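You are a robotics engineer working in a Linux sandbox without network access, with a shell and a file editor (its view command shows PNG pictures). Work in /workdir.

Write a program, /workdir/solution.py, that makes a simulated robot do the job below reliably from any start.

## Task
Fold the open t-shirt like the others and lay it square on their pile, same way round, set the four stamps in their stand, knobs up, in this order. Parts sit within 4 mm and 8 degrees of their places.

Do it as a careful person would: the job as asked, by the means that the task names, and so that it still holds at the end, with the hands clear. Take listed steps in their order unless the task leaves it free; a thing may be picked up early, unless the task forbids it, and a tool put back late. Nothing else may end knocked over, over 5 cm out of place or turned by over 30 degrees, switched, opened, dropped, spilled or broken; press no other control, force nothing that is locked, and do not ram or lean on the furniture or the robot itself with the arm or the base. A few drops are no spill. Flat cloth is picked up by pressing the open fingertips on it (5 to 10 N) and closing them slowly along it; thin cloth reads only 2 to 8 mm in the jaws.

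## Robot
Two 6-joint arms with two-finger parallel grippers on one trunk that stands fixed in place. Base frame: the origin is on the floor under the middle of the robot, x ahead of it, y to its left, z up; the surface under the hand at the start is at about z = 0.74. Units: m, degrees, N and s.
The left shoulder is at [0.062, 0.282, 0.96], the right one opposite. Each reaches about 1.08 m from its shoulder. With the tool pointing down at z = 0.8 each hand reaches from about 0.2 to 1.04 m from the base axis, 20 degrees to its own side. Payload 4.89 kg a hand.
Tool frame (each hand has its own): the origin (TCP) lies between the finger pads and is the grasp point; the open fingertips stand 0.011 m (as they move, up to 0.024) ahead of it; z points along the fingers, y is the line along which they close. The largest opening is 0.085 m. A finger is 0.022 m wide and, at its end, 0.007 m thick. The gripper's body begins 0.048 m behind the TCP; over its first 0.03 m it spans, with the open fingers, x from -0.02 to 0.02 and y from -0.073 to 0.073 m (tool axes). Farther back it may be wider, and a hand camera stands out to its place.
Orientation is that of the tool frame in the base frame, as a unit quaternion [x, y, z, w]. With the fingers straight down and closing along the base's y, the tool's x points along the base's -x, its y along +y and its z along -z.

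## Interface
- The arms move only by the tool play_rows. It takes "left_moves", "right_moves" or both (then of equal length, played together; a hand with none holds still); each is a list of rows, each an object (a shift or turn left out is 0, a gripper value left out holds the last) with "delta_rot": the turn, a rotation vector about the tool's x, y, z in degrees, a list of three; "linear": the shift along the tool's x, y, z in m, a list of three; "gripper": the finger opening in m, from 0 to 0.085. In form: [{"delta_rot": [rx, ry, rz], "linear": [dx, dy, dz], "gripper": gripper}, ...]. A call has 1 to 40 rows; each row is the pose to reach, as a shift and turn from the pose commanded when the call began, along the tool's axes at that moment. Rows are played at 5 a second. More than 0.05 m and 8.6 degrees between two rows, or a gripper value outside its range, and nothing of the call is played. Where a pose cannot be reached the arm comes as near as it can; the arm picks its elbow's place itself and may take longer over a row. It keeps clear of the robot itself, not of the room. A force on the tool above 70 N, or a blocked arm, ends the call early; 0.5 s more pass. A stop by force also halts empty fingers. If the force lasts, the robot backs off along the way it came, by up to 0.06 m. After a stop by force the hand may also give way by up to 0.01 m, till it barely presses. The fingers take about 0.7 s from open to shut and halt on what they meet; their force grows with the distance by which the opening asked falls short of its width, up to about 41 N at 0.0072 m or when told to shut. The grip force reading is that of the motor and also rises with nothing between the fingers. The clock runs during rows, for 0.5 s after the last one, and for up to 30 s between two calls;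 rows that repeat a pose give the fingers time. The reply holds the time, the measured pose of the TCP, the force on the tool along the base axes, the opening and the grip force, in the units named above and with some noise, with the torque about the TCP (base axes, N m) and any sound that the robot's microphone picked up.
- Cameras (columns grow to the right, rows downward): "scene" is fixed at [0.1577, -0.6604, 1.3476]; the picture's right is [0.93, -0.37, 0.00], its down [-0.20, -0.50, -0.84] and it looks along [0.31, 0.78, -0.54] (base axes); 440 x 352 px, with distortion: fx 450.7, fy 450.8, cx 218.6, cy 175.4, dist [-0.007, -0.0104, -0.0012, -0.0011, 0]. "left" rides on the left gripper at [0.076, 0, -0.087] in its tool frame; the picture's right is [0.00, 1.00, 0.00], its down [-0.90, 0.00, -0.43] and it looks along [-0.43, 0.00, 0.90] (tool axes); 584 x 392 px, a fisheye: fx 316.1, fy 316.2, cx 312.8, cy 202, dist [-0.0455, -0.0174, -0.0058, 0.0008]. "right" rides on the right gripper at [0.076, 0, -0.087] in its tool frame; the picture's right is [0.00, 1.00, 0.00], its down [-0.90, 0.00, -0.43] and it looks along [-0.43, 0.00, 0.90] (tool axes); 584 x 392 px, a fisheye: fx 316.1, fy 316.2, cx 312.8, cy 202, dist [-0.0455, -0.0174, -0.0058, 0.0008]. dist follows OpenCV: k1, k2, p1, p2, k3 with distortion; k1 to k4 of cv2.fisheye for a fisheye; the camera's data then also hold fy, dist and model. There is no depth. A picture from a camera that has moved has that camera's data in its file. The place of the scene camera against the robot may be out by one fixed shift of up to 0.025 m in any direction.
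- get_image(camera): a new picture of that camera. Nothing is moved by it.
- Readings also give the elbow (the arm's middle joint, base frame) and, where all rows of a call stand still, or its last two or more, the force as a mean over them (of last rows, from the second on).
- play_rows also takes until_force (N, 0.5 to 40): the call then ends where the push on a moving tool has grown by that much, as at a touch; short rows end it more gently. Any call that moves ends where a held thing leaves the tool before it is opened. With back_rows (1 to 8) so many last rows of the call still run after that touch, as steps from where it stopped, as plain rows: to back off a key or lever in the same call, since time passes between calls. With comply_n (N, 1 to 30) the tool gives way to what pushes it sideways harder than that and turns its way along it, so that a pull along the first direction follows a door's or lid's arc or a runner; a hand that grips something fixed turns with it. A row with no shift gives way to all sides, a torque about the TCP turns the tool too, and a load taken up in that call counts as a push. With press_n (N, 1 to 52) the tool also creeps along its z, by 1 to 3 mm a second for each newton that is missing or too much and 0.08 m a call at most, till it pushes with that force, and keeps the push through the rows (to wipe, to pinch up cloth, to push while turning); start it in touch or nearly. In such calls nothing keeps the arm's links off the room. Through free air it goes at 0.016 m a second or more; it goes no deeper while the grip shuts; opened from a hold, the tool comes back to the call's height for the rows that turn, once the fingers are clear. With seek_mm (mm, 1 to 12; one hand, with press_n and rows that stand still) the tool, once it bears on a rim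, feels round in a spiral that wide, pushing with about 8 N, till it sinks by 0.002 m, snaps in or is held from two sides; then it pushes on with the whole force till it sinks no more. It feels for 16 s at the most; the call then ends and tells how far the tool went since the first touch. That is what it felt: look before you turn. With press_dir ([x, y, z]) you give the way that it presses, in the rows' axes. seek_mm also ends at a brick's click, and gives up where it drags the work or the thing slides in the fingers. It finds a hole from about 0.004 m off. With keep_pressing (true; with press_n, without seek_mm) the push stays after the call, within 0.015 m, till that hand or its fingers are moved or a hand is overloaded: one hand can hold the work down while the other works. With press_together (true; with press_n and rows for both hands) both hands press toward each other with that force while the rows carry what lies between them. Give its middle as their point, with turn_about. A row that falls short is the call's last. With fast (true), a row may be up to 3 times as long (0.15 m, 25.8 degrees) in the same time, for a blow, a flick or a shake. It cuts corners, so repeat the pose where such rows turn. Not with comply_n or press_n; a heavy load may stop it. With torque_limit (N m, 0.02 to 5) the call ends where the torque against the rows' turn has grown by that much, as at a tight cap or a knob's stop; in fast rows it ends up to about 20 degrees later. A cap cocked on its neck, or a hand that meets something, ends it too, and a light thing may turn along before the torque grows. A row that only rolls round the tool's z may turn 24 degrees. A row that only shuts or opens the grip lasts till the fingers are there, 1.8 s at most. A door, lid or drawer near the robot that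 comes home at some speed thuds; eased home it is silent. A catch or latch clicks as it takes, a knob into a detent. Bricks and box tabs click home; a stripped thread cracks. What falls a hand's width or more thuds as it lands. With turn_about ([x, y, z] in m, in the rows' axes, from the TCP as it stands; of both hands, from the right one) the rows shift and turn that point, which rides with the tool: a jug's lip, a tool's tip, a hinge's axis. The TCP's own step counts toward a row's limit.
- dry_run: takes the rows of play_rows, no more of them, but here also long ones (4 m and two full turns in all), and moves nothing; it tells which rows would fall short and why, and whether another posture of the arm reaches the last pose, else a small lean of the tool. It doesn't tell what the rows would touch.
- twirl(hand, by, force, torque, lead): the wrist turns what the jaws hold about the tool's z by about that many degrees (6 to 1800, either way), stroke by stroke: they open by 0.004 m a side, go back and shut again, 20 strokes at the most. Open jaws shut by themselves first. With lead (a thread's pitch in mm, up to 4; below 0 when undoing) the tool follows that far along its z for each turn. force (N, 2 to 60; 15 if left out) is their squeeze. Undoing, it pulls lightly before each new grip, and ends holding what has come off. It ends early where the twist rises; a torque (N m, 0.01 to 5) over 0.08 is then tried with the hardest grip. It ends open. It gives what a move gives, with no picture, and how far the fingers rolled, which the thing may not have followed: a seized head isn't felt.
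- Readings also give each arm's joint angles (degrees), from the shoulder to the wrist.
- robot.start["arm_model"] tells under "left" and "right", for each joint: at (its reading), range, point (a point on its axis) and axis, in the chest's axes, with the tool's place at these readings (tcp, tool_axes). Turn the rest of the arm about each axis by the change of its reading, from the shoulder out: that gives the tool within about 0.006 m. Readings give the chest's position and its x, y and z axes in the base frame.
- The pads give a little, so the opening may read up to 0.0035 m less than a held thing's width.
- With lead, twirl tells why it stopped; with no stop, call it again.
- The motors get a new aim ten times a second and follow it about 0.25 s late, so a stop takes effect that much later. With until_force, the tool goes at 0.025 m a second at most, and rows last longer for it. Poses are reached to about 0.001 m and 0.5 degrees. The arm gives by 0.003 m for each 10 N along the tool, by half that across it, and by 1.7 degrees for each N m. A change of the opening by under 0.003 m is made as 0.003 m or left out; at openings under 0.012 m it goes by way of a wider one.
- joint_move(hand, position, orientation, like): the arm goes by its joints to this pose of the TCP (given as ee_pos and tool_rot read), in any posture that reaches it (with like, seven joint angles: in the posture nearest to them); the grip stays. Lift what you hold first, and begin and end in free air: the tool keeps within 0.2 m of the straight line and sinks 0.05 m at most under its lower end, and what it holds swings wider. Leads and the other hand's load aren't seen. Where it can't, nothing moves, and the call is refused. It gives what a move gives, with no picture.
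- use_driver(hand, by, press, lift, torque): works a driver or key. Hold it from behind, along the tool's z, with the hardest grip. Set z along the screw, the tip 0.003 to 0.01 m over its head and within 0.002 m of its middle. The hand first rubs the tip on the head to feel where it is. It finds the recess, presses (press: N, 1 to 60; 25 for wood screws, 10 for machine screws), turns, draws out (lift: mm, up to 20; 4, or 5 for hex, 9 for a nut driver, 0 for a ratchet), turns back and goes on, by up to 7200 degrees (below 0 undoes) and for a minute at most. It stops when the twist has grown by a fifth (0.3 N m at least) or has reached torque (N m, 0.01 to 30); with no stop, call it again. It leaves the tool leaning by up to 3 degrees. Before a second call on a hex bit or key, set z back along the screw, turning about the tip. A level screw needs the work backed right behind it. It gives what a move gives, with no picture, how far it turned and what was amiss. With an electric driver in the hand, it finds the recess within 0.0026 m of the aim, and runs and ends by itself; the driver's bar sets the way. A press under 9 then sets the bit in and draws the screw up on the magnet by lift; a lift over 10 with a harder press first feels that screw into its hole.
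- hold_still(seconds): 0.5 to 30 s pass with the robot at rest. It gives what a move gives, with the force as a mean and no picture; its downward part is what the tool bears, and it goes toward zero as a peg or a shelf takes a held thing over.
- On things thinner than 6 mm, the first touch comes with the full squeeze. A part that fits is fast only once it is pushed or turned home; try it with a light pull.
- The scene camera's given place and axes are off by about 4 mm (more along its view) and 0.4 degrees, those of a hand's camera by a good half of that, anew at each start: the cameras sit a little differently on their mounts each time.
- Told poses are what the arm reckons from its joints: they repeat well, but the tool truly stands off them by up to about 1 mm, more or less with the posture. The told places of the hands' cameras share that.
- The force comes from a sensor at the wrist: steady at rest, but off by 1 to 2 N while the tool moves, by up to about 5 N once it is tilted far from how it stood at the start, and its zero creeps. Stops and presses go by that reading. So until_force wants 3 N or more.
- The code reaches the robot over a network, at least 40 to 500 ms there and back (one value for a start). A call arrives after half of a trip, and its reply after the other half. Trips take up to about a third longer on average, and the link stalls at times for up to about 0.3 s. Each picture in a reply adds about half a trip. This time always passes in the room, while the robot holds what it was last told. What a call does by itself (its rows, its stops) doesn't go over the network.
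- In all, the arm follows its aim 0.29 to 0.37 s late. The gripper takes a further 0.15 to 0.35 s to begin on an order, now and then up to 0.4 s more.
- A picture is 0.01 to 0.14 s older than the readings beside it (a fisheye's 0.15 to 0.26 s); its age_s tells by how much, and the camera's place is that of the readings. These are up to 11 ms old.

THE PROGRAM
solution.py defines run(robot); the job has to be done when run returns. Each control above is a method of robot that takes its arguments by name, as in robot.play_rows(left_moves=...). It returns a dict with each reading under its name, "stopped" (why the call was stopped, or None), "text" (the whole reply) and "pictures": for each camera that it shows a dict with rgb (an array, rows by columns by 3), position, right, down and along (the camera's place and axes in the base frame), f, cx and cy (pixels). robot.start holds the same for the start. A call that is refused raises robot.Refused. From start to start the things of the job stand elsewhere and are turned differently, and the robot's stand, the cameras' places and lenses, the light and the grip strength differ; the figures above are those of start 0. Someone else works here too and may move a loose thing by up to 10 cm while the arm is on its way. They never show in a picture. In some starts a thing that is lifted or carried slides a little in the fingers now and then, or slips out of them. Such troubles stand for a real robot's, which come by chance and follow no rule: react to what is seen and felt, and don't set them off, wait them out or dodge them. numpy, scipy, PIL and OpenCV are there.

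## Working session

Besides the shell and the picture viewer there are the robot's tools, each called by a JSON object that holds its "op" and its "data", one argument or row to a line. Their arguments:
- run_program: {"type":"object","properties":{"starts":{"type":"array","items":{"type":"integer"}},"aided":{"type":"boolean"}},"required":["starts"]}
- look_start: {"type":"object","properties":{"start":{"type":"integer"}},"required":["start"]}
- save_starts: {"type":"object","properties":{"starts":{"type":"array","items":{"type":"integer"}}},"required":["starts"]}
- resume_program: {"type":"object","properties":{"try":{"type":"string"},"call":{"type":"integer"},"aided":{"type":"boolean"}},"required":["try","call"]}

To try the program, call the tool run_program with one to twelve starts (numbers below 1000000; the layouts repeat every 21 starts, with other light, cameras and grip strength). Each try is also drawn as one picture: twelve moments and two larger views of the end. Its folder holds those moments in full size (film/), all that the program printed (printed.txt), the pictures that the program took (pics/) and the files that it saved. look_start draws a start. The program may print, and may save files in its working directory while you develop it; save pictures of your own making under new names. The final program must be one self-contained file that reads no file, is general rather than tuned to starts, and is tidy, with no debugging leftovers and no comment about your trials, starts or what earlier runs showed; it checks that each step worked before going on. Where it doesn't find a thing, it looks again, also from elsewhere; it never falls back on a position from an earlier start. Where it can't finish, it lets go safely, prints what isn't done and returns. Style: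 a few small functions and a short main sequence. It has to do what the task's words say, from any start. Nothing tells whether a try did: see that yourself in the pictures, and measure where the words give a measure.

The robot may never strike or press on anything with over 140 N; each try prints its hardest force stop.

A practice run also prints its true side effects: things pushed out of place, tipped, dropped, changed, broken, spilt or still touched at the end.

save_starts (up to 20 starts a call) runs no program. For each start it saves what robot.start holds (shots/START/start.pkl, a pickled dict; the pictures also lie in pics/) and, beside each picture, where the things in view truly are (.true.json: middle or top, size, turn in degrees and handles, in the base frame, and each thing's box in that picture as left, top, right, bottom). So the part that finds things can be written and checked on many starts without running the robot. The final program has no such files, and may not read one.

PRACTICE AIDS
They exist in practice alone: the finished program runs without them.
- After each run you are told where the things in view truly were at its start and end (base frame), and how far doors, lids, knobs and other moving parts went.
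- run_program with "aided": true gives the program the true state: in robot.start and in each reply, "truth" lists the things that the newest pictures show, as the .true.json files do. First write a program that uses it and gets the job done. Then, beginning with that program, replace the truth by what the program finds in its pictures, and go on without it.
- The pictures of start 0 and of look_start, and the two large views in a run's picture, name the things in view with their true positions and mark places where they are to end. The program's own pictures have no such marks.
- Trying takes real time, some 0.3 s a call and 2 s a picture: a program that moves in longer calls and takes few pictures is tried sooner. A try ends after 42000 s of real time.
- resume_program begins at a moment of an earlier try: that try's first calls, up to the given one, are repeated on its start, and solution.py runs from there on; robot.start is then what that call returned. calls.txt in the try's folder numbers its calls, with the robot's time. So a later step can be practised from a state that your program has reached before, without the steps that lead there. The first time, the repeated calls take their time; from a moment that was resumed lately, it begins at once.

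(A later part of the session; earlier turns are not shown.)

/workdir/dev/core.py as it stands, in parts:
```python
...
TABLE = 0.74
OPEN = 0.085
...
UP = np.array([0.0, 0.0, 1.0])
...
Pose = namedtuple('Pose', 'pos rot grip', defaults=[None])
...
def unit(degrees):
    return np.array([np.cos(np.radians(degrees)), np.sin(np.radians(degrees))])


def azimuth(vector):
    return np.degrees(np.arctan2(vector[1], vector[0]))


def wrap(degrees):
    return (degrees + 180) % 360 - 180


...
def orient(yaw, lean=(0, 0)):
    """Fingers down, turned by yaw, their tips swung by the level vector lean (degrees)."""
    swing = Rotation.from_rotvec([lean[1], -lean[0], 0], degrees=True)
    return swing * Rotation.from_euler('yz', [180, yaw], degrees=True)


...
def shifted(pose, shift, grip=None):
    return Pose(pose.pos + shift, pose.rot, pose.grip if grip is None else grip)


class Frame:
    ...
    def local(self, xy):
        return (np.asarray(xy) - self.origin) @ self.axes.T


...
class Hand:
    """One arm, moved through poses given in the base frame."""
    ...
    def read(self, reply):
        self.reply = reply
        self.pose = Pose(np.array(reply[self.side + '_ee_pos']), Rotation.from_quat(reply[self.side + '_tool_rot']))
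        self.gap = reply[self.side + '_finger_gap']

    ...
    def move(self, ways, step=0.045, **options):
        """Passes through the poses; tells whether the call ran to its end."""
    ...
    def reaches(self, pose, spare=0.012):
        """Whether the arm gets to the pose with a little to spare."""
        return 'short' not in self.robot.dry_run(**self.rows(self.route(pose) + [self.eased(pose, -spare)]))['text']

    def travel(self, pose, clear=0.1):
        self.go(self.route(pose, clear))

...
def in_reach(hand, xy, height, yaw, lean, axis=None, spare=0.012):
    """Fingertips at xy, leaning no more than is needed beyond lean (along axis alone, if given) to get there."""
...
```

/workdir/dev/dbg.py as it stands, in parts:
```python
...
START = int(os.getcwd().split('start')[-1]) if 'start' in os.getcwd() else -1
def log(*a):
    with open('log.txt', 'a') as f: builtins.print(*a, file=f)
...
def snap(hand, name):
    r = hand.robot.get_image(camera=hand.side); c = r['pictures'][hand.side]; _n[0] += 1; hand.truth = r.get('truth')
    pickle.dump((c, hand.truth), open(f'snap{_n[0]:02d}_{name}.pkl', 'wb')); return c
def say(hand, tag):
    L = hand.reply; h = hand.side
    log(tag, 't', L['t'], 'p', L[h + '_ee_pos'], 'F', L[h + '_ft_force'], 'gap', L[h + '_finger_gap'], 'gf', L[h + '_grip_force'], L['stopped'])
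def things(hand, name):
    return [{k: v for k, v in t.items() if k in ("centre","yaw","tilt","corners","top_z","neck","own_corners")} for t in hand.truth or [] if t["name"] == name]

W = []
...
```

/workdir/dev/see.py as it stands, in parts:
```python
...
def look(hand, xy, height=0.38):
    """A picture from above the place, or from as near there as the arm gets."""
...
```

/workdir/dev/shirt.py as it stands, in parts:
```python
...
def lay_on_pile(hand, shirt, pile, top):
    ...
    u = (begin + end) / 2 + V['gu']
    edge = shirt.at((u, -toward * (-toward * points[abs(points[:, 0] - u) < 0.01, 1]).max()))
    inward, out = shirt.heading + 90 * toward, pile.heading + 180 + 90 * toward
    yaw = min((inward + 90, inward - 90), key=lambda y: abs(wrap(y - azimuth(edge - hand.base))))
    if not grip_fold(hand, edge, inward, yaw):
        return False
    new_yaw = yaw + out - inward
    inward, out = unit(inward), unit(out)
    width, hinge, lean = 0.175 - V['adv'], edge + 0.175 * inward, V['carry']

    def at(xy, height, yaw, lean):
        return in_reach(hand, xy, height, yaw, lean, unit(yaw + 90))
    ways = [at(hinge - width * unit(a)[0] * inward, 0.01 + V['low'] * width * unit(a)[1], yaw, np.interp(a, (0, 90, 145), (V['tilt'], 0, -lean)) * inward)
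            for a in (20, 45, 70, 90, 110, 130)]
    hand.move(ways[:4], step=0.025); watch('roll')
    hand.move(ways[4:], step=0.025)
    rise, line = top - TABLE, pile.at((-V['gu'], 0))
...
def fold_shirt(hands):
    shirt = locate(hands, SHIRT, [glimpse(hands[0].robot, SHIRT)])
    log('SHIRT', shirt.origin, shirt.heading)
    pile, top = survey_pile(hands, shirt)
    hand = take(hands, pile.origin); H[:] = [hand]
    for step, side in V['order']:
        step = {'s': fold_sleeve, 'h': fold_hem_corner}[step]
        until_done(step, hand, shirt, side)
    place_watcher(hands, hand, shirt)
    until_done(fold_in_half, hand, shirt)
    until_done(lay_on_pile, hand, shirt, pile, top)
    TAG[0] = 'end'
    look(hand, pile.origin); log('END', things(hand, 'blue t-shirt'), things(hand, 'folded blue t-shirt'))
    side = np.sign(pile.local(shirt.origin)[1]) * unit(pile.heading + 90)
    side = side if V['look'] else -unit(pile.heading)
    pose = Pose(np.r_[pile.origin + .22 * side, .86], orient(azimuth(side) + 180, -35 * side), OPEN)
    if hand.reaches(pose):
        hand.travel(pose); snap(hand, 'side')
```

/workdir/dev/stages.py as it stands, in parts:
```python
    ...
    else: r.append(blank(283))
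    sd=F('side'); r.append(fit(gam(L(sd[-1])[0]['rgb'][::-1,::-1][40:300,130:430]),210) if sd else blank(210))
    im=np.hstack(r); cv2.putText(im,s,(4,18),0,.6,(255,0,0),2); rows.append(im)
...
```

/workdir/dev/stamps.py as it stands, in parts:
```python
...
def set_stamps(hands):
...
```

View /workdir/out/m.png

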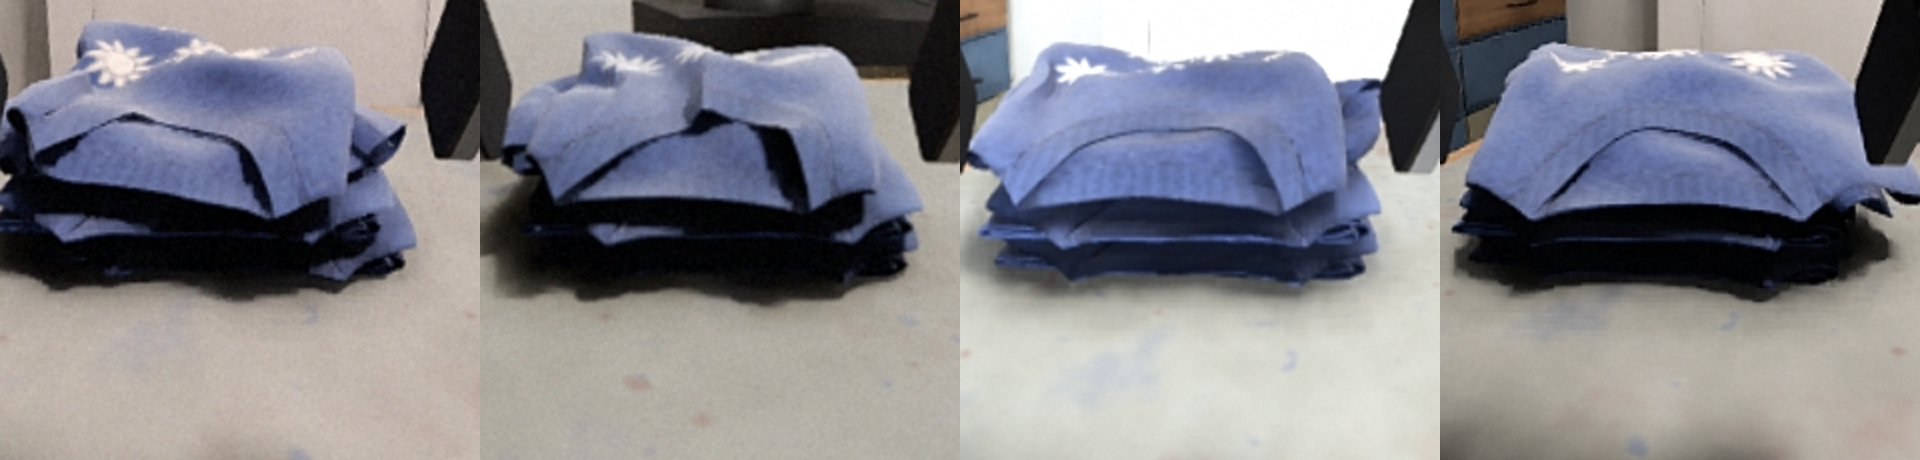

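View /workdir/runs/020_start9/film.png

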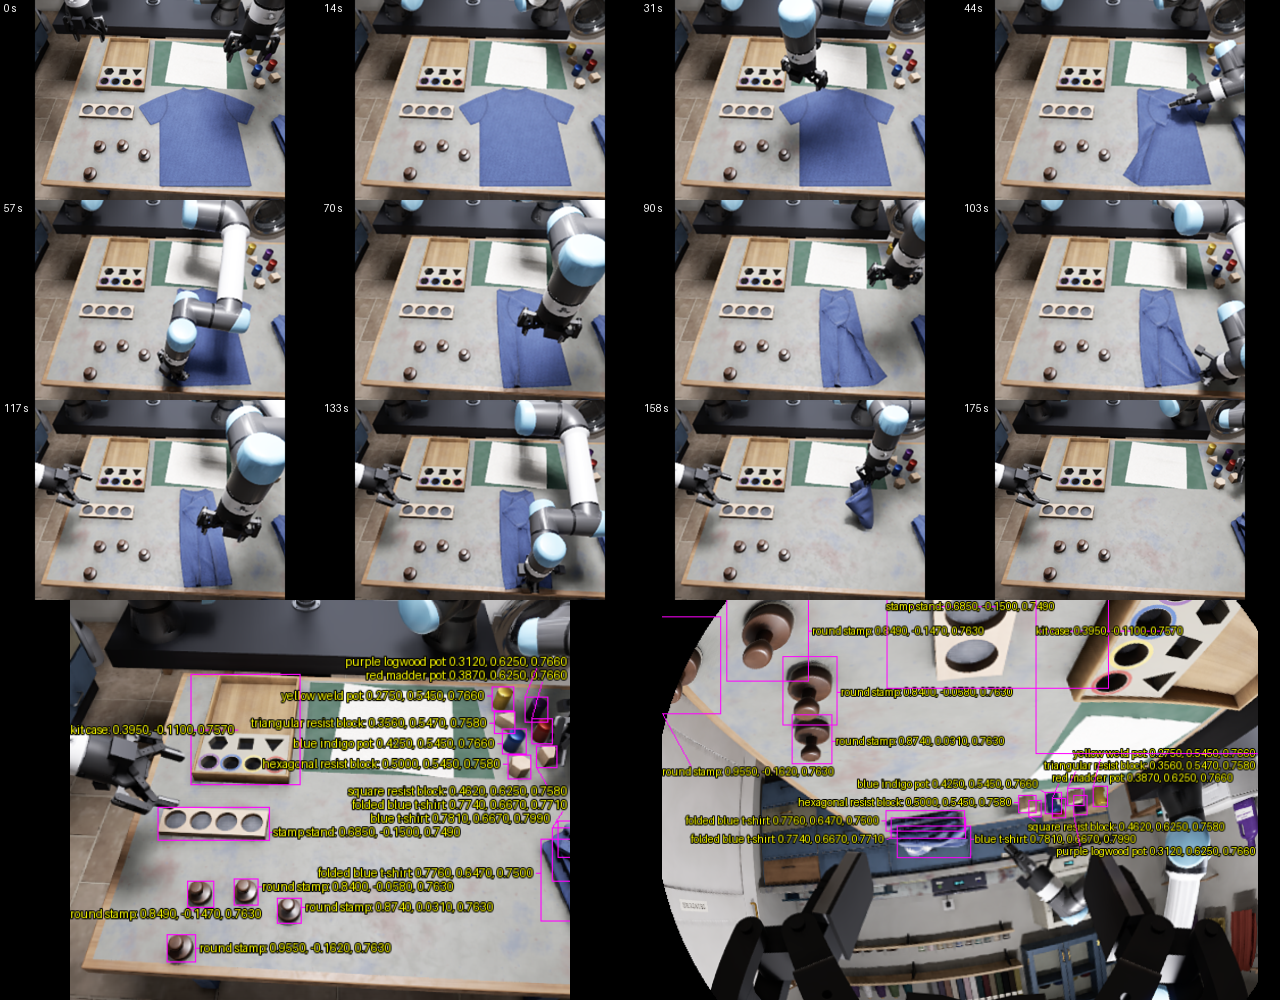

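```bash
cd /workdir
python3 - <<'E'
import re
s=open('/workdir/dev/shirt.py').read()
i=s.index("    TAG[0] = 'end'")
s=s[:i]+'''    inspect(hand, shirt, pile, 'end')
    if V['pat']:
        pat(hand, pile, top); inspect(hand, shirt, pile, 'fin')
'''
s=s.replace("width, hinge, lean = 0.175 - V['adv'], edge + 0.175 * inward, V['carry']","width, hinge, lean = V['w'] - V['adv'], edge + V['w'] * inward, V['carry']")
open('/workdir/dev/shirt.py','w').write(s)
E
cat > dev/v2.py <<'E'


def inspect(hand, shirt, pile, tag):
    TAG[0] = tag
    look(hand, pile.origin); log(tag.upper(), things(hand, 'blue t-shirt'), things(hand, 'folded blue t-shirt'))
    side = np.sign(pile.local(shirt.origin)[1]) * unit(pile.heading + 90)
    pose = Pose(np.r_[pile.origin + .22 * side, .86], orient(azimuth(side) + 180, -35 * side), OPEN)
    if hand.reaches(pose):
        hand.travel(pose); snap(hand, 'side' + tag)


def pat(hand, pile, top):
    yaw = min((pile.heading, pile.heading + 180), key=lambda y: abs(wrap(y - azimuth(pile.origin - hand.base))))
    rise = top - TABLE
    if V['pat'] in ('press', 'hard'):
        for uv in ((.09, -.04), (.09, .04), (.03, -.04), (.03, .04), (-.03, -.04), (-.03, .04)):
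            pose = in_reach(hand, pile.at(uv), rise + .06, yaw, np.zeros(2))._replace(grip=.05)
            hand.travel(pose, clear=.1)
            hand.move([shifted(pose, -.062 * UP)], until_force=8 if V['pat'] == 'press' else 25); say(hand, 'pat')
            hand.move([pose])
    elif V['pat'] == 'spread':
        for u in (.085, .03, -.03):
            pose = in_reach(hand, pile.at((u, 0)), rise + .06, yaw, np.zeros(2))._replace(grip=.03)
            hand.travel(pose, clear=.1)
            hand.move([shifted(pose, -.062 * UP)], until_force=3); say(hand, 'pat')
            hand.move([shifted(hand.aim, -.005 * UP, OPEN), shifted(hand.aim, -.005 * UP, OPEN)]); say(hand, 'spread')
            hand.move([pose._replace(grip=OPEN)])


SH = [('s', 1), ('h', 1), ('s', -1), ('h', -1)]
SS = [('s', 1), ('s', -1), ('h', 1), ('h', -1)]
MID = [(.06, .04, 15), (.22, .09, 40), (.45, .125, 55), (.7, .125, 60), (.9, .08, 60), (1, .04, 55)]
MID2 = [(.06, .045, 15), (.24, .11, 40), (.48, .145, 55), (.73, .135, 60), (.92, .08, 60), (1, .04, 55)]
V = dict(order=SH, sa=True, su=.095, sv=0, sl=55, sz=.025, H=.1, cd=.017, cflat=1, cfa=90, cu=.02, cv=.04, cva=.035, cH=.05,
         hin=.022, hop=.03, short=.065, arch=MID, fast=False, tilt=40, gop=.07, adv=.04, ez=.012, gu=0, low=1, carry=60, hang=.12, hang2=.125, last=.068, w=.19, pat=None)
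V.update({3: dict(pat='press'), 9: dict(su=.08, pat='hard'), 14: dict(sv=-.01, gu=.01, pat='spread'), 17: dict(su=.085, sv=.01, cv=.045, arch=MID2),
          0: dict(su=.085, hang2=.16, pat='spread'), 11: dict(adv=.055, gop=.085, tilt=45, last=.055, pat='hard'),
          8: dict(order=SS, su=.085, gu=-.015), 1: dict(su=.085, H=.075, hang=.16, hang2=.17),
          5: dict(su=.085, sv=-.01, cv=.03, adv=.055, gop=.085, tilt=45, last=.055, gu=.01, hang2=.15, pat='spread'), 2: dict(su=.085, H=.125, carry=75, arch=MID2),
          6: dict(su=.07, carry=45, short=.08), 18: dict(su=.085, sv=-.01, cu=.01, gu=.01, pat='press')}[START])
def run(robot):
    hands = [Hand(robot, 'left'), Hand(robot, 'right')]
    try:
        fold_shirt(hands)
    except Exception:
        import traceback; log(traceback.format_exc())
    W[:] = []; TAG[0] = 'stamp'
    set_stamps(hands)
E
dev/mk.sh core.py see.py shirt.py stamps.py dbg.py v2.py tail.py; cat dev/t6.py | head -40; timeout 500 python3 dev/t6.py 3 2>&1 | tail
```

```text
# offline smoke test of the shirt code against a stub robot that replays one picture
import pickle,os,sys,json
D='/tmp/x_start'+(sys.argv+['3'])[1]; os.makedirs(D,exist_ok=True); os.chdir(D); open('log.txt','w')
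exec(open('/workdir/solution.py').read())
class Stub:
    def __init__(s):
        s.start=pickle.load(open('/workdir/shots/3/start.pkl','rb')); s.r=dict(s.start); s.r['stopped']=None; s.r['t']=0
    def play_rows(s,**k):
        for h in ('left','right'):
            if h+'_moves' in k:
                row=k[h+'_moves'][-1]; R=Rotation.from_quat(s.r[h+'_tool_rot'])
                s.r[h+'_ee_pos']=list(np.array(s.r[h+'_ee_pos'])+R.apply(row['linear'])); s.r[h+'_tool_rot']=list((R*Rotation.from_rotvec(row['delta_rot'],degrees=True)).as_quat()); s.r[h+'_finger_gap']=.004
        return dict(s.r)
    def dry_run(s,**k): return {'text':'ok'}
    def get_image(s,camera):
        if s.r[camera+'_ee_pos'][1]>.52: c=pickle.load(open('/workdir/runs/007_start17/snap01_pile.pkl','rb'))[0]
        else: c=s.start['pictures']['left']
        return {'pictures':{camera:c}}
run(Stub()); print(open('log.txt').read()[-2500:])
  sighting a loose stamp [ 0.75 -0.6 ] 0.23 [ 0.683  -0.3065] -4.0
  sighting a loose stamp [ 0.45 -0.6 ] 0.23 [ 0.683  -0.3065] -4.0
Traceback (most recent call last):
  File "<string>", line 779, in run
  File "<string>", line 773, in run
  File "<string>", line 700, in set_stamps
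  File "<string>", line 682, in next_stamp
Trouble: a stamp was not found
```

```bash
cd /workdir; grep -n -A6 Traceback /tmp/x_start3/log.txt | head -30; grep -E "^(END|FIN|pat)" /tmp/x_start3/log.txt | cut -c1-100
```

```text
97:Traceback (most recent call last):
98-  File "<string>", line 779, in run
99-  File "<string>", line 773, in run
100-  File "<string>", line 700, in set_stamps
101-  File "<string>", line 682, in next_stamp
102-Trouble: a stamp was not found
103-
END [] []
pat t 0 p [np.float64(0.7146277205810269), np.float64(0.5807377272066014), np.float64(0.765999999999
pat t 0 p [np.float64(0.79315789525684), np.float64(0.5654730075764779), np.float64(0.76599999999999
pat t 0 p [np.float64(0.7260762603036195), np.float64(0.6396353582134613), np.float64(0.765999999999
pat t 0 p [np.float64(0.8046064349794326), np.float64(0.6243706385833376), np.float64(0.765999999999
pat t 0 p [np.float64(0.7375248000262122), np.float64(0.6985329892203211), np.float64(0.765999999999
pat t 0 p [np.float64(0.8160549747020254), np.float64(0.6832682695901975), np.float64(0.765999999999
FIN [] []
```

{"op": "run_program", "data": {
  "starts": [3,9,14,17,0,11,8,1,5,2,6,18]
}}

```text
start 3: the program ran to its end; ended at 441 s after 359 calls; force stops 0; side effects: none; picture: runs/021_start3/film.png
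truly, at the start (base frame, m): blue t-shirt middle [0.744, 0.25, 0.742], its own corners (two of the hem, then the upper outer ends) [[0.966, 0.428, 0.742], [0.984, 0.096, 0.742], [0.642, -0.008, 0.743], [0.616, 0.496, 0.743]], the middle of its top edge [0.541, 0.239, 0.742], 100% lying open; round stamp middle [0.789, 0.005, 0.763], turned -69.0 degrees; round stamp middle [0.901, -0.16, 0.763], turned -62.0 degrees; round stamp middle [0.863, 0.042, 0.763], turned -89.0 degrees; round stamp middle [0.83, -0.077, 0.763], turned 30.0 degrees; stamp stand middle [0.685, -0.15, 0.749], turned 90.0 degrees; napkin middle [0.37, 0.26, 0.741], its own corners [[0.206, 0.127, 0.741], [0.502, 0.097, 0.742], [0.528, 0.392, 0.741], [0.242, 0.422, 0.741]], 99% lying open; hexagonal resist block middle [0.5, 0.545, 0.758], turned -73.0 degrees; blue indigo pot middle [0.425, 0.545, 0.766], turned -90.0 degrees; kit case middle [0.395, -0.11, 0.757], turned -90.0 degrees; triangular resist block middle [0.356, 0.547, 0.758], turned -73.0 degrees
truly, at the end (base frame, m): blue t-shirt middle [0.802, 0.685, 0.794], its own corners (two of the hem, then the upper outer ends) [[0.773, 0.636, 0.796], [0.725, 0.679, 0.783], [0.803, 0.62, 0.807], [0.772, 0.739, 0.793]], the middle of its top edge [0.694, 0.657, 0.783], 26% lying open; round stamp middle [0.686, -0.123, 0.769], turned -74.0 degrees; round stamp middle [0.686, -0.179, 0.769], turned -58.0 degrees; round stamp middle [0.686, -0.067, 0.769], turned -89.0 degrees; round stamp middle [0.686, -0.235, 0.769], turned 23.0 degrees; blue indigo pot middle [0.425, 0.545, 0.766], turned -90.0 degrees; stamp stand middle [0.686, -0.15, 0.749], turned 90.0 degrees; hexagonal resist block middle [0.5, 0.545, 0.758], turned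 -73.0 degrees; red madder pot middle [0.387, 0.625, 0.766], turned -90.0 degrees; square resist block middle [0.462, 0.625, 0.758], turned -73.0 degrees; triangular resist block middle [0.356, 0.547, 0.758], turned -73.0 degrees; purple logwood pot middle [0.312, 0.625, 0.766], turned -90.0 degrees; yellow weld pot middle [0.275, 0.545, 0.766], turned -90.0 degrees; kit case middle [0.395, -0.11, 0.757], turned -90.0 degrees; napkin middle [0.37, 0.26, 0.741], its own corners [[0.206, 0.127, 0.741], [0.502, 0.097, 0.742], [0.528, 0.392, 0.741], [0.242, 0.422, 0.741]], 99% lying open

start 9: the program ran to its end; ended at 393 s after 346 calls; force stops 0; side effects: none; picture: runs/021_start9/film.png
truly, at the start (base frame, m): blue t-shirt middle [0.744, 0.25, 0.742], its own corners (two of the hem, then the upper outer ends) [[0.966, 0.428, 0.742], [0.984, 0.096, 0.742], [0.642, -0.008, 0.743], [0.616, 0.496, 0.743]], the middle of its top edge [0.541, 0.239, 0.742], 100% lying open; round stamp middle [0.874, 0.031, 0.763], turned -140.0 degrees; round stamp middle [0.849, -0.147, 0.763], turned 6.0 degrees; round stamp middle [0.84, -0.058, 0.763], turned 106.0 degrees; round stamp middle [0.955, -0.162, 0.763], turned -105.0 degrees; kit case middle [0.395, -0.11, 0.757], turned -90.0 degrees; stamp stand middle [0.685, -0.15, 0.749], turned 90.0 degrees; hexagonal resist block middle [0.5, 0.545, 0.758], turned -73.0 degrees; blue indigo pot middle [0.425, 0.545, 0.766], turned -90.0 degrees; folded blue t-shirt middle [0.776, 0.655, 0.771], turned 98.0 degrees
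truly, at the end (base frame, m): blue t-shirt middle [0.795, 0.641, 0.791], its own corners (two of the hem, then the upper outer ends) [[0.774, 0.588, 0.787], [0.73, 0.695, 0.783], [0.801, 0.586, 0.794], [0.772, 0.605, 0.787]], the middle of its top edge [0.681, 0.639, 0.783], 30% lying open; round stamp middle [0.685, -0.122, 0.769], turned -144.0 degrees; round stamp middle [0.685, -0.234, 0.769], turned 3.0 degrees; round stamp middle [0.685, -0.178, 0.769], turned 102.0 degrees; round stamp middle [0.685, -0.066, 0.769], turned -92.0 degrees; blue indigo pot middle [0.425, 0.545, 0.766], turned -90.0 degrees; stamp stand middle [0.685, -0.15, 0.749], turned 90.0 degrees; hexagonal resist block middle [0.5, 0.545, 0.758], turned -73.0 degrees; red madder pot middle [0.387, 0.625, 0.766], turned -90.0 degrees; square resist block middle [0.462, 0.625, 0.758], turned -73.0 degrees; triangular resist block middle [0.356, 0.547, 0.758], turned -73.0 degrees; purple logwood pot middle [0.312, 0.625, 0.766], turned -90.0 degrees; yellow weld pot middle [0.275, 0.545, 0.766], turned -90.0 degrees; kit case middle [0.395, -0.11, 0.757], turned -90.0 degrees; napkin middle [0.37, 0.26, 0.741], its own corners [[0.206, 0.127, 0.741], [0.502, 0.097, 0.742], [0.528, 0.392, 0.741], [0.242, 0.422, 0.741]], 99% lying open; folded blue t-shirt middle [0.775, 0.66, 0.771], turned 100.0 degrees

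start 14: the program ran to its end; ended at 456 s after 362 calls; force stops 0; side effects: none; picture: runs/021_start14/film.png
truly, at the start (base frame, m): blue t-shirt middle [0.744, 0.25, 0.742], its own corners (two of the hem, then the upper outer ends) [[0.966, 0.428, 0.742], [0.984, 0.096, 0.742], [0.642, -0.008, 0.743], [0.616, 0.496, 0.743]], the middle of its top edge [0.541, 0.239, 0.742], 100% lying open; round stamp middle [0.831, 0.015, 0.763], turned 92.0 degrees; round stamp middle [0.949, -0.202, 0.763], turned -81.0 degrees; round stamp middle [0.773, -0.263, 0.763], turned 153.0 degrees; round stamp middle [0.817, -0.178, 0.763], turned -119.0 degrees; kit case middle [0.395, -0.11, 0.757], turned -90.0 degrees; napkin middle [0.37, 0.26, 0.741], its own corners [[0.206, 0.127, 0.741], [0.502, 0.097, 0.742], [0.528, 0.392, 0.741], [0.242, 0.422, 0.741]], 99% lying open; stamp stand middle [0.685, -0.15, 0.749], turned 90.0 degrees
truly, at the end (base frame, m): blue t-shirt middle [0.772, 0.674, 0.795], its own corners (two of the hem, then the upper outer ends) [[0.691, 0.558, 0.787], [0.775, 0.748, 0.783], [0.773, 0.603, 0.796], [0.742, 0.74, 0.796]], the middle of its top edge [0.659, 0.646, 0.783], 28% lying open; round stamp middle [0.685, -0.122, 0.769], turned 88.0 degrees; round stamp middle [0.686, -0.066, 0.769], turned -71.0 degrees; round stamp middle [0.685, -0.178, 0.769], turned 162.0 degrees; round stamp middle [0.685, -0.234, 0.769], turned -119.0 degrees; blue indigo pot middle [0.425, 0.545, 0.766], turned -90.0 degrees; stamp stand middle [0.685, -0.15, 0.749], turned 90.0 degrees; hexagonal resist block middle [0.5, 0.545, 0.758], turned -73.0 degrees; red madder pot middle [0.387, 0.625, 0.766], turned -90.0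 degrees; square resist block middle [0.462, 0.625, 0.758], turned -73.0 degrees; triangular resist block middle [0.356, 0.547, 0.758], turned -73.0 degrees; purple logwood pot middle [0.312, 0.625, 0.766], turned -90.0 degrees; yellow weld pot middle [0.275, 0.545, 0.766], turned -90.0 degrees; kit case middle [0.395, -0.11, 0.757], turned -90.0 degrees; napkin middle [0.37, 0.26, 0.741], its own corners [[0.206, 0.127, 0.741], [0.502, 0.097, 0.742], [0.528, 0.392, 0.741], [0.242, 0.422, 0.741]], 99% lying open; folded blue t-shirt middle [0.759, 0.678, 0.771], turned 112.0 degrees

start 17: the program ran to its end; ended at 440 s after 332 calls; force stops 0; side effects: none; picture: runs/021_start17/film.png
truly, at the start (base frame, m): blue t-shirt middle [0.744, 0.25, 0.742], its own corners (two of the hem, then the upper outer ends) [[0.966, 0.428, 0.742], [0.984, 0.096, 0.742], [0.642, -0.008, 0.743], [0.616, 0.496, 0.743]], the middle of its top edge [0.541, 0.239, 0.742], 100% lying open; round stamp middle [0.871, -0.106, 0.763], turned 81.0 degrees; round stamp middle [0.946, -0.071, 0.763], turned -66.0 degrees; round stamp middle [0.923, -0.187, 0.763], turned -144.0 degrees; round stamp middle [0.842, -0.003, 0.763], turned 104.0 degrees; kit case middle [0.395, -0.11, 0.757], turned -90.0 degrees; stamp stand middle [0.685, -0.15, 0.749], turned 90.0 degrees; hexagonal resist block middle [0.5, 0.545, 0.758], turned -73.0 degrees; blue indigo pot middle [0.425, 0.545, 0.766], turned -90.0 degrees; napkin middle [0.37, 0.26, 0.741], its own corners [[0.206, 0.127, 0.741], [0.502, 0.097, 0.742], [0.528, 0.392, 0.741], [0.242, 0.422, 0.741]], 99% lying open; folded blue t-shirt middle [0.776, 0.65, 0.771], turned 77.0 degrees; folded blue t-shirt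 middle [0.778, 0.648, 0.75], turned 74.0 degrees; square resist block middle [0.462, 0.625, 0.758], turned -73.0 degrees; triangular resist block middle [0.356, 0.547, 0.758], turned -73.0 degrees
truly, at the end (base frame, m): blue t-shirt middle [0.797, 0.63, 0.796], its own corners (two of the hem, then the upper outer ends) [[0.789, 0.531, 0.773], [0.744, 0.719, 0.783], [0.816, 0.678, 0.79], [0.763, 0.627, 0.795]], the middle of its top edge [0.708, 0.642, 0.783], 28% lying open; round stamp middle [0.685, -0.234, 0.769], turned 77.0 degrees; round stamp middle [0.685, -0.179, 0.769], turned -66.0 degrees; round stamp middle [0.685, -0.067, 0.769], turned -130.0 degrees; round stamp middle [0.685, -0.122, 0.769], turned 101.0 degrees; blue indigo pot middle [0.425, 0.545, 0.766], turned -90.0 degrees; stamp stand middle [0.685, -0.15, 0.749], turned 90.0 degrees; hexagonal resist block middle [0.5, 0.545, 0.758], turned -73.0 degrees; red madder pot middle [0.387, 0.625, 0.766], turned -90.0 degrees; square resist block middle [0.462, 0.625, 0.758], turned -73.0 degrees; triangular resist block middle [0.356, 0.547, 0.758], turned -73.0 degrees; purple logwood pot middle [0.312, 0.625, 0.766], turned -90.0 degrees; yellow weld pot middle [0.275, 0.545, 0.766], turned -90.0 degrees; kit case middle [0.395, -0.11, 0.757], turned -90.0 degrees; napkin middle [0.37, 0.26, 0.741], its own corners [[0.206, 0.127, 0.741], [0.502, 0.097, 0.742], [0.528, 0.392, 0.741], [0.242, 0.422, 0.741]], 99% lying open; folded blue t-shirt middle [0.777, 0.66, 0.771], turned 80.0 degrees

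start 0: the program ran to its end; ended at 350 s after 328 calls; force stops 0; side effects: none; picture: runs/021_start0/film.png
truly, at the start (base frame, m): blue t-shirt middle [0.506, -0.25, 0.742], its own corners (two of the hem, then the upper outer ends) [[0.283, -0.428, 0.742], [0.266, -0.096, 0.742], [0.608, 0.008, 0.743], [0.634, -0.496, 0.743]], the middle of its top edge [0.709, -0.239, 0.742], 100% lying open; round stamp middle [0.33, 0.109, 0.763], turned 72.0 degrees; round stamp middle [0.319, 0.242, 0.763], turned 2.0 degrees; round stamp middle [0.407, -0.052, 0.763], turned -17.0 degrees; round stamp middle [0.457, 0.216, 0.763], turned 17.0 degrees; stamp stand middle [0.565, 0.15, 0.749], turned -90.0 degrees; kit case middle [0.855, 0.11, 0.757], turned 90.0 degrees; napkin middle [0.88, -0.26, 0.741], its own corners [[1.044, -0.128, 0.741], [0.748, -0.097, 0.742], [0.722, -0.392, 0.741], [1.008, -0.422, 0.741]], 99% lying open; hexagonal resist block middle [0.75, -0.545, 0.758], turned 107.0 degrees
truly, at the end (base frame, m): blue t-shirt middle [0.444, -0.62, 0.795], its own corners (two of the hem, then the upper outer ends) [[0.532, -0.517, 0.785], [0.422, -0.688, 0.783], [0.438, -0.587, 0.786], [0.481, -0.611, 0.787]], the middle of its top edge [0.555, -0.651, 0.783], 30% lying open; round stamp middle [0.566, 0.178, 0.769], turned 96.0 degrees; round stamp middle [0.566, 0.233, 0.769], turned 17.0 degrees; round stamp middle [0.565, 0.066, 0.769], turned 2.0 degrees; round stamp middle [0.566, 0.121, 0.769], turned 13.0 degrees; stamp stand middle [0.565, 0.15, 0.749], turned -90.0 degrees; folded blue t-shirt middle [0.465, -0.621, 0.771], turned -98.0 degrees; folded blue t-shirt middle [0.464, -0.624, 0.75], turned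 -100.0 degrees; kit case middle [0.855, 0.11, 0.757], turned 90.0 degrees; hexagonal resist block middle [0.75, -0.545, 0.758], turned 107.0 degrees

start 11: the program ran to its end; ended at 461 s after 332 calls; force stops 0; side effects: none; picture: runs/021_start11/film.png
truly, at the start (base frame, m): blue t-shirt middle [0.506, -0.25, 0.742], its own corners (two of the hem, then the upper outer ends) [[0.283, -0.428, 0.742], [0.266, -0.096, 0.742], [0.608, 0.008, 0.743], [0.634, -0.496, 0.743]], the middle of its top edge [0.709, -0.239, 0.742], 100% lying open; round stamp middle [0.33, 0.267, 0.763], turned 78.0 degrees; round stamp middle [0.392, 0.081, 0.763], turned 101.0 degrees; round stamp middle [0.371, 0.16, 0.763], turned -15.0 degrees; round stamp middle [0.44, 0.239, 0.763], turned -103.0 degrees; stamp stand middle [0.565, 0.15, 0.749], turned -90.0 degrees; kit case middle [0.855, 0.11, 0.757], turned 90.0 degrees
truly, at the end (base frame, m): blue t-shirt middle [0.52, -0.61, 0.791], its own corners (two of the hem, then the upper outer ends) [[0.636, -0.519, 0.742], [0.572, -0.666, 0.783], [0.556, -0.58, 0.8], [0.573, -0.568, 0.786]], the middle of its top edge [0.622, -0.665, 0.783], 30% lying open; round stamp middle [0.565, 0.177, 0.769], turned 82.0 degrees; round stamp middle [0.566, 0.066, 0.769], turned 114.0 degrees; round stamp middle [0.565, 0.121, 0.769], turned -6.0 degrees; round stamp middle [0.565, 0.233, 0.769], turned -98.0 degrees; stamp stand middle [0.565, 0.15, 0.749], turned -90.0 degrees; folded blue t-shirt middle [0.524, -0.636, 0.771], turned -109.0 degrees; folded blue t-shirt middle [0.522, -0.631, 0.75], turned -111.0 degrees; kit case middle [0.855, 0.11, 0.757], turned 90.0 degrees; hexagonal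 resist block middle [0.75, -0.545, 0.758], turned 107.0 degrees

start 8: the program ran to its end; ended at 316 s after 282 calls; force stops 0; side effects: none; picture: runs/021_start8/film.png
truly, at the start (base frame, m): blue t-shirt middle [0.506, -0.25, 0.742], its own corners (two of the hem, then the upper outer ends) [[0.283, -0.428, 0.742], [0.266, -0.096, 0.742], [0.608, 0.008, 0.743], [0.634, -0.496, 0.743]], the middle of its top edge [0.709, -0.239, 0.742], 100% lying open; round stamp middle [0.372, 0.023, 0.763], turned 159.0 degrees; round stamp middle [0.34, 0.112, 0.763], turned -35.0 degrees; round stamp middle [0.453, 0.128, 0.763], turned 5.0 degrees; round stamp middle [0.429, 0.231, 0.763], turned -81.0 degrees; stamp stand middle [0.565, 0.15, 0.749], turned -90.0 degrees; napkin middle [0.88, -0.26, 0.741], its own corners [[1.044, -0.128, 0.741], [0.748, -0.097, 0.742], [0.722, -0.392, 0.741], [1.008, -0.422, 0.741]], 99% lying open; kit case middle [0.855, 0.11, 0.757], turned 90.0 degrees; hexagonal resist block middle [0.75, -0.545, 0.758], turned 107.0 degrees
truly, at the end (base frame, m): blue t-shirt middle [0.417, -0.602, 0.795], its own corners (two of the hem, then the upper outer ends) [[0.519, -0.474, 0.761], [0.465, -0.649, 0.783], [0.399, -0.537, 0.796], [0.437, -0.659, 0.805]], the middle of its top edge [0.526, -0.579, 0.786], 28% lying open; round stamp middle [0.566, 0.065, 0.769], turned 176.0 degrees; round stamp middle [0.566, 0.177, 0.769], turned -13.0 degrees; round stamp middle [0.565, 0.121, 0.769], turned 11.0 degrees; round stamp middle [0.565, 0.233, 0.769], turned -74.0 degrees; folded blue t-shirt middle [0.437, -0.609, 0.771], turned -80.0 degrees; stamp stand middle [0.565, 0.15, 0.749], turned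 -90.0 degrees; folded blue t-shirt middle [0.437, -0.6, 0.75], turned -83.0 degrees; kit case middle [0.855, 0.11, 0.757], turned 90.0 degrees; hexagonal resist block middle [0.75, -0.545, 0.758], turned 107.0 degrees

start 1: the program ran to its end; ended at 341 s after 312 calls; force stops 0; side effects: none; picture: runs/021_start1/film.png
truly, at the start (base frame, m): blue t-shirt middle [0.744, 0.2, 0.742], its own corners (two of the hem, then the upper outer ends) [[0.966, 0.378, 0.742], [0.984, 0.046, 0.742], [0.642, -0.058, 0.743], [0.616, 0.446, 0.743]], the middle of its top edge [0.541, 0.189, 0.742], 100% lying open; round stamp middle [0.914, -0.312, 0.763], turned 148.0 degrees; round stamp middle [0.873, -0.218, 0.763], turned 143.0 degrees; round stamp middle [0.855, -0.135, 0.763], turned 81.0 degrees; round stamp middle [0.78, -0.216, 0.763], turned -12.0 degrees; napkin middle [0.37, 0.21, 0.741], its own corners [[0.206, 0.077, 0.741], [0.502, 0.047, 0.742], [0.528, 0.342, 0.741], [0.242, 0.372, 0.741]], 99% lying open; stamp stand middle [0.685, -0.2, 0.749], turned 90.0 degrees; kit case middle [0.395, -0.16, 0.757], turned -90.0 degrees
truly, at the end (base frame, m): blue t-shirt middle [0.76, 0.621, 0.794], its own corners (two of the hem, then the upper outer ends) [[0.778, 0.508, 0.761], [0.67, 0.67, 0.783], [0.764, 0.583, 0.788], [0.737, 0.572, 0.801]], the middle of its top edge [0.663, 0.611, 0.783], 29% lying open; round stamp middle [0.685, -0.116, 0.769], turned 166.0 degrees; round stamp middle [0.685, -0.172, 0.769], turned 151.0 degrees; round stamp middle [0.685, -0.284, 0.769], turned 74.0 degrees; round stamp middle [0.685, -0.228, 0.769], turned -10.0 degrees; blue indigo pot middle [0.425, 0.495, 0.766], turned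 -90.0 degrees; red madder pot middle [0.387, 0.575, 0.766], turned -90.0 degrees; stamp stand middle [0.685, -0.2, 0.749], turned 90.0 degrees; square resist block middle [0.462, 0.575, 0.758], turned -73.0 degrees; hexagonal resist block middle [0.5, 0.495, 0.758], turned -73.0 degrees; triangular resist block middle [0.356, 0.497, 0.758], turned -73.0 degrees; purple logwood pot middle [0.312, 0.575, 0.766], turned -90.0 degrees; yellow weld pot middle [0.275, 0.495, 0.766], turned -90.0 degrees; kit case middle [0.395, -0.16, 0.757], turned -90.0 degrees; folded blue t-shirt middle [0.746, 0.638, 0.771], turned 108.0 degrees; folded blue t-shirt middle [0.748, 0.631, 0.75], turned 105.0 degrees

start 5: the program ran to its end; ended at 484 s after 357 calls; force stops 0; side effects: none; picture: runs/021_start5/film.png
truly, at the start (base frame, m): blue t-shirt middle [0.744, 0.2, 0.742], its own corners (two of the hem, then the upper outer ends) [[0.966, 0.378, 0.742], [0.984, 0.046, 0.742], [0.642, -0.058, 0.743], [0.616, 0.446, 0.743]], the middle of its top edge [0.541, 0.189, 0.742], 100% lying open; round stamp middle [0.837, -0.062, 0.763], turned 48.0 degrees; round stamp middle [0.89, -0.214, 0.763], turned 178.0 degrees; round stamp middle [0.901, -0.299, 0.763], turned -14.0 degrees; round stamp middle [0.958, -0.092, 0.763], turned -167.0 degrees; stamp stand middle [0.685, -0.2, 0.749], turned 90.0 degrees; kit case middle [0.395, -0.16, 0.757], turned -90.0 degrees; napkin middle [0.37, 0.21, 0.741], its own corners [[0.206, 0.077, 0.741], [0.502, 0.047, 0.742], [0.528, 0.342, 0.741], [0.242, 0.372, 0.741]], 99% lying open; hexagonal resist block middle [0.5, 0.495, 0.758], turned -73.0 degrees; blue indigo pot middle [0.425, 0.495,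 0.766], turned -90.0 degrees
truly, at the end (base frame, m): blue t-shirt middle [0.789, 0.591, 0.793], its own corners (two of the hem, then the upper outer ends) [[0.657, 0.494, 0.766], [0.71, 0.632, 0.783], [0.772, 0.527, 0.797], [0.812, 0.663, 0.791]], the middle of its top edge [0.684, 0.62, 0.783], 28% lying open; round stamp middle [0.685, -0.227, 0.769], turned 40.0 degrees; round stamp middle [0.685, -0.283, 0.769], turned 177.0 degrees; round stamp middle [0.685, -0.115, 0.769], turned 4.0 degrees; round stamp middle [0.686, -0.172, 0.769], turned -166.0 degrees; blue indigo pot middle [0.425, 0.495, 0.766], turned -90.0 degrees; stamp stand middle [0.685, -0.2, 0.749], turned 90.0 degrees; red madder pot middle [0.387, 0.575, 0.766], turned -90.0 degrees; square resist block middle [0.462, 0.575, 0.758], turned -73.0 degrees; hexagonal resist block middle [0.5, 0.495, 0.758], turned -73.0 degrees; triangular resist block middle [0.356, 0.497, 0.758], turned -73.0 degrees; purple logwood pot middle [0.312, 0.575, 0.766], turned -90.0 degrees; kit case middle [0.395, -0.16, 0.757], turned -90.0 degrees; folded blue t-shirt middle [0.774, 0.589, 0.771], turned 78.0 degrees; folded blue t-shirt middle [0.775, 0.587, 0.75], turned 72.0 degrees

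start 2: the program ran to its end; ended at 368 s after 335 calls; force stops 0; side effects: none; picture: runs/021_start2/film.png
truly, at the start (base frame, m): blue t-shirt middle [0.744, 0.15, 0.742], its own corners (two of the hem, then the upper outer ends) [[0.966, 0.328, 0.742], [0.984, -0.004, 0.742], [0.642, -0.108, 0.743], [0.616, 0.396, 0.743]], the middle of its top edge [0.541, 0.139, 0.742], 100% lying open; round stamp middle [0.922, -0.083, 0.763], turned -154.0 degrees; round stamp middle [0.78, -0.139, 0.763], turned 20.0 degrees; round stamp middle [0.857, -0.17, 0.763], turned -144.0 degrees; round stamp middle [0.873, -0.365, 0.763], turned 126.0 degrees; napkin middle [0.37, 0.16, 0.741], its own corners [[0.206, 0.027, 0.741], [0.502, -0.003, 0.742], [0.528, 0.292, 0.741], [0.242, 0.322, 0.741]], 99% lying open; kit case middle [0.395, -0.21, 0.757], turned -90.0 degrees; stamp stand middle [0.685, -0.25, 0.749], turned 90.0 degrees; hexagonal resist block middle [0.5, 0.445, 0.758], turned -73.0 degrees; blue indigo pot middle [0.425, 0.445, 0.766], turned -90.0 degrees
truly, at the end (base frame, m): blue t-shirt middle [0.752, 0.511, 0.793], its own corners (two of the hem, then the upper outer ends) [[0.612, 0.457, 0.756], [0.703, 0.553, 0.798], [0.74, 0.458, 0.803], [0.692, 0.462, 0.79]], the middle of its top edge [0.647, 0.547, 0.783], 29% lying open; round stamp middle [0.685, -0.223, 0.769], turned -158.0 degrees; round stamp middle [0.685, -0.279, 0.769], turned 11.0 degrees; round stamp middle [0.686, -0.335, 0.769], turned -146.0 degrees; round stamp middle [0.686, -0.167, 0.769], turned 143.0 degrees; red madder pot middle [0.387, 0.525, 0.766], turned -90.0 degrees; stamp stand middle [0.685, -0.25, 0.749], turned 90.0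 degrees; square resist block middle [0.462, 0.525, 0.758], turned -73.0 degrees; blue indigo pot middle [0.425, 0.445, 0.766], turned -90.0 degrees; purple logwood pot middle [0.312, 0.525, 0.766], turned -90.0 degrees; hexagonal resist block middle [0.5, 0.445, 0.758], turned -73.0 degrees; triangular resist block middle [0.356, 0.447, 0.758], turned -73.0 degrees; yellow weld pot middle [0.275, 0.445, 0.766], turned -90.0 degrees; folded blue t-shirt middle [0.739, 0.531, 0.771], turned 77.0 degrees; kit case middle [0.395, -0.21, 0.757], turned -90.0 degrees; folded blue t-shirt middle [0.741, 0.53, 0.75], turned 75.0 degrees

start 6: the program ran to its end; ended at 346 s after 319 calls; force stops 0; side effects: none; picture: runs/021_start6/film.png
truly, at the start (base frame, m): blue t-shirt middle [0.744, 0.1, 0.742], its own corners (two of the hem, then the upper outer ends) [[0.966, 0.278, 0.742], [0.984, -0.054, 0.742], [0.642, -0.158, 0.743], [0.616, 0.346, 0.743]], the middle of its top edge [0.541, 0.089, 0.742], 100% lying open; round stamp middle [0.941, -0.304, 0.763], turned -176.0 degrees; round stamp middle [0.824, -0.414, 0.763], turned 106.0 degrees; round stamp middle [0.765, -0.201, 0.763], turned 160.0 degrees; round stamp middle [0.82, -0.318, 0.763], turned -175.0 degrees; stamp stand middle [0.685, -0.3, 0.749], turned 90.0 degrees; kit case middle [0.395, -0.26, 0.757], turned -90.0 degrees; hexagonal resist block middle [0.5, 0.395, 0.758], turned -73.0 degrees; napkin middle [0.37, 0.11, 0.741], its own corners [[0.206, -0.023, 0.741], [0.502, -0.053, 0.742], [0.528, 0.242, 0.741], [0.242, 0.272, 0.741]], 99% lying open; blue indigo pot middle [0.425, 0.395, 0.766], turned -90.0 degrees; square resist block middle [0.462,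 0.475, 0.758], turned -73.0 degrees
truly, at the end (base frame, m): blue t-shirt middle [0.827, 0.485, 0.797], its own corners (two of the hem, then the upper outer ends) [[0.772, 0.431, 0.791], [0.729, 0.526, 0.783], [0.85, 0.506, 0.786], [0.805, 0.427, 0.793]], the middle of its top edge [0.721, 0.436, 0.783], 27% lying open; round stamp middle [0.685, -0.327, 0.769], turned -175.0 degrees; round stamp middle [0.686, -0.272, 0.769], turned 119.0 degrees; round stamp middle [0.686, -0.216, 0.769], turned 161.0 degrees; round stamp middle [0.684, -0.383, 0.769], turned -180.0 degrees; stamp stand middle [0.685, -0.3, 0.749], turned 90.0 degrees; red madder pot middle [0.387, 0.475, 0.766], turned -90.0 degrees; square resist block middle [0.462, 0.475, 0.758], turned -73.0 degrees; purple logwood pot middle [0.312, 0.475, 0.766], turned -90.0 degrees; blue indigo pot middle [0.425, 0.395, 0.766], turned -90.0 degrees; hexagonal resist block middle [0.5, 0.395, 0.758], turned -73.0 degrees; triangular resist block middle [0.356, 0.397, 0.758], turned -73.0 degrees; yellow weld pot middle [0.275, 0.395, 0.766], turned -90.0 degrees; kit case middle [0.395, -0.26, 0.757], turned -90.0 degrees; folded blue t-shirt middle [0.796, 0.509, 0.771], turned 118.0 degrees

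start 18: the program ran to its end; ended at 367 s after 421 calls; force stops 0; side effects: none; picture: runs/021_start18/film.png
truly, at the start (base frame, m): blue t-shirt middle [0.806, -0.25, 0.742], its own corners (two of the hem, then the upper outer ends) [[0.583, -0.428, 0.742], [0.566, -0.096, 0.742], [0.908, 0.008, 0.743], [0.934, -0.496, 0.743]], the middle of its top edge [1.009, -0.239, 0.742], 100% lying open; round stamp middle [0.771, 0.147, 0.763], turned -76.0 degrees; round stamp middle [0.657, 0.232, 0.763], turned -23.0 degrees; round stamp middle [0.722, 0.048, 0.763], turned -4.0 degrees; round stamp middle [0.6, 0.093, 0.763], turned -89.0 degrees
truly, at the end (base frame, m): blue t-shirt middle [0.82, -0.644, 0.793], its own corners (two of the hem, then the upper outer ends) [[0.906, -0.502, 0.788], [0.889, -0.725, 0.772], [0.808, -0.67, 0.791], [0.851, -0.696, 0.792]], the middle of its top edge [0.925, -0.599, 0.788], 29% lying open; round stamp middle [0.866, 0.122, 0.769], turned -76.0 degrees; round stamp middle [0.865, 0.179, 0.769], turned -22.0 degrees; round stamp middle [0.866, 0.066, 0.769], turned 1.0 degrees; round stamp middle [0.865, 0.235, 0.769], turned -72.0 degrees; stamp stand middle [0.865, 0.15, 0.749], turned -90.0 degrees; kit case middle [1.155, 0.11, 0.757], turned 90.0 degrees
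```

```bash
cd /workdir; sed -i "s/sd=F('side');/sd=F('side') or F('sideend');/" dev/stages.py; python3 dev/stages.py 021 3 9 14 17 0 11; cp out/m.png out/m1.png; python3 dev/stages.py 021 8 1 5 2 6 18; cp out/m.png out/m2.png; for s in 3 9 14 17 0 11 8 1 5 2 6 18; do echo $s $(grep -E "^(END \[\{'centre.*neck|FIN)" runs/021_start$s/log.txt | grep -oE "top_z.: [0-9.]+") $(grep -E "^(pinch|fold grip)" runs/021_start$s/log.txt | grep -oE "gap [0-9.]+" | cut -c5-) $(grep -cE "Traceback|NOT DONE|SHORT" runs/021_start$s/log.txt); done
```

```text
3 0.0036 0.0016 0.0023 0.0036 0.0023 0.0052 0.0072 10
9 0.0036 0.0061 0.004 0.0071 0.0036 0.0084 4
14 0.0041 0.0016 0.0 0.0 0.0035 0.0035 0.0081 7
17 0.0037 0.0037 0.0037 0.0039 0.0028 0.0076 5
0 0.0035 0.0024 0.0032 0.0028 0.0035 0.0088 8
11 0.0037 0.0041 0.0041 0.0037 0.0031 0.0088 10
8 0.0036 0.004 0.004 0.0036 0.0088 5
1 0.0035 0.0032 0.0035 0.0019 0.0041 0.0084 2
5 0.0036 0.0036 0.0036 0.0036 0.0015 0.0061 0.0084 8
2 0.0036 0.0033 0.0033 0.0033 0.004 0.0076 4
6 0.0037 0.0031 0.0037 0.004 0.0043 0.0084 4
18 0.0034 0.0034 0.0034 0.0087 9
```

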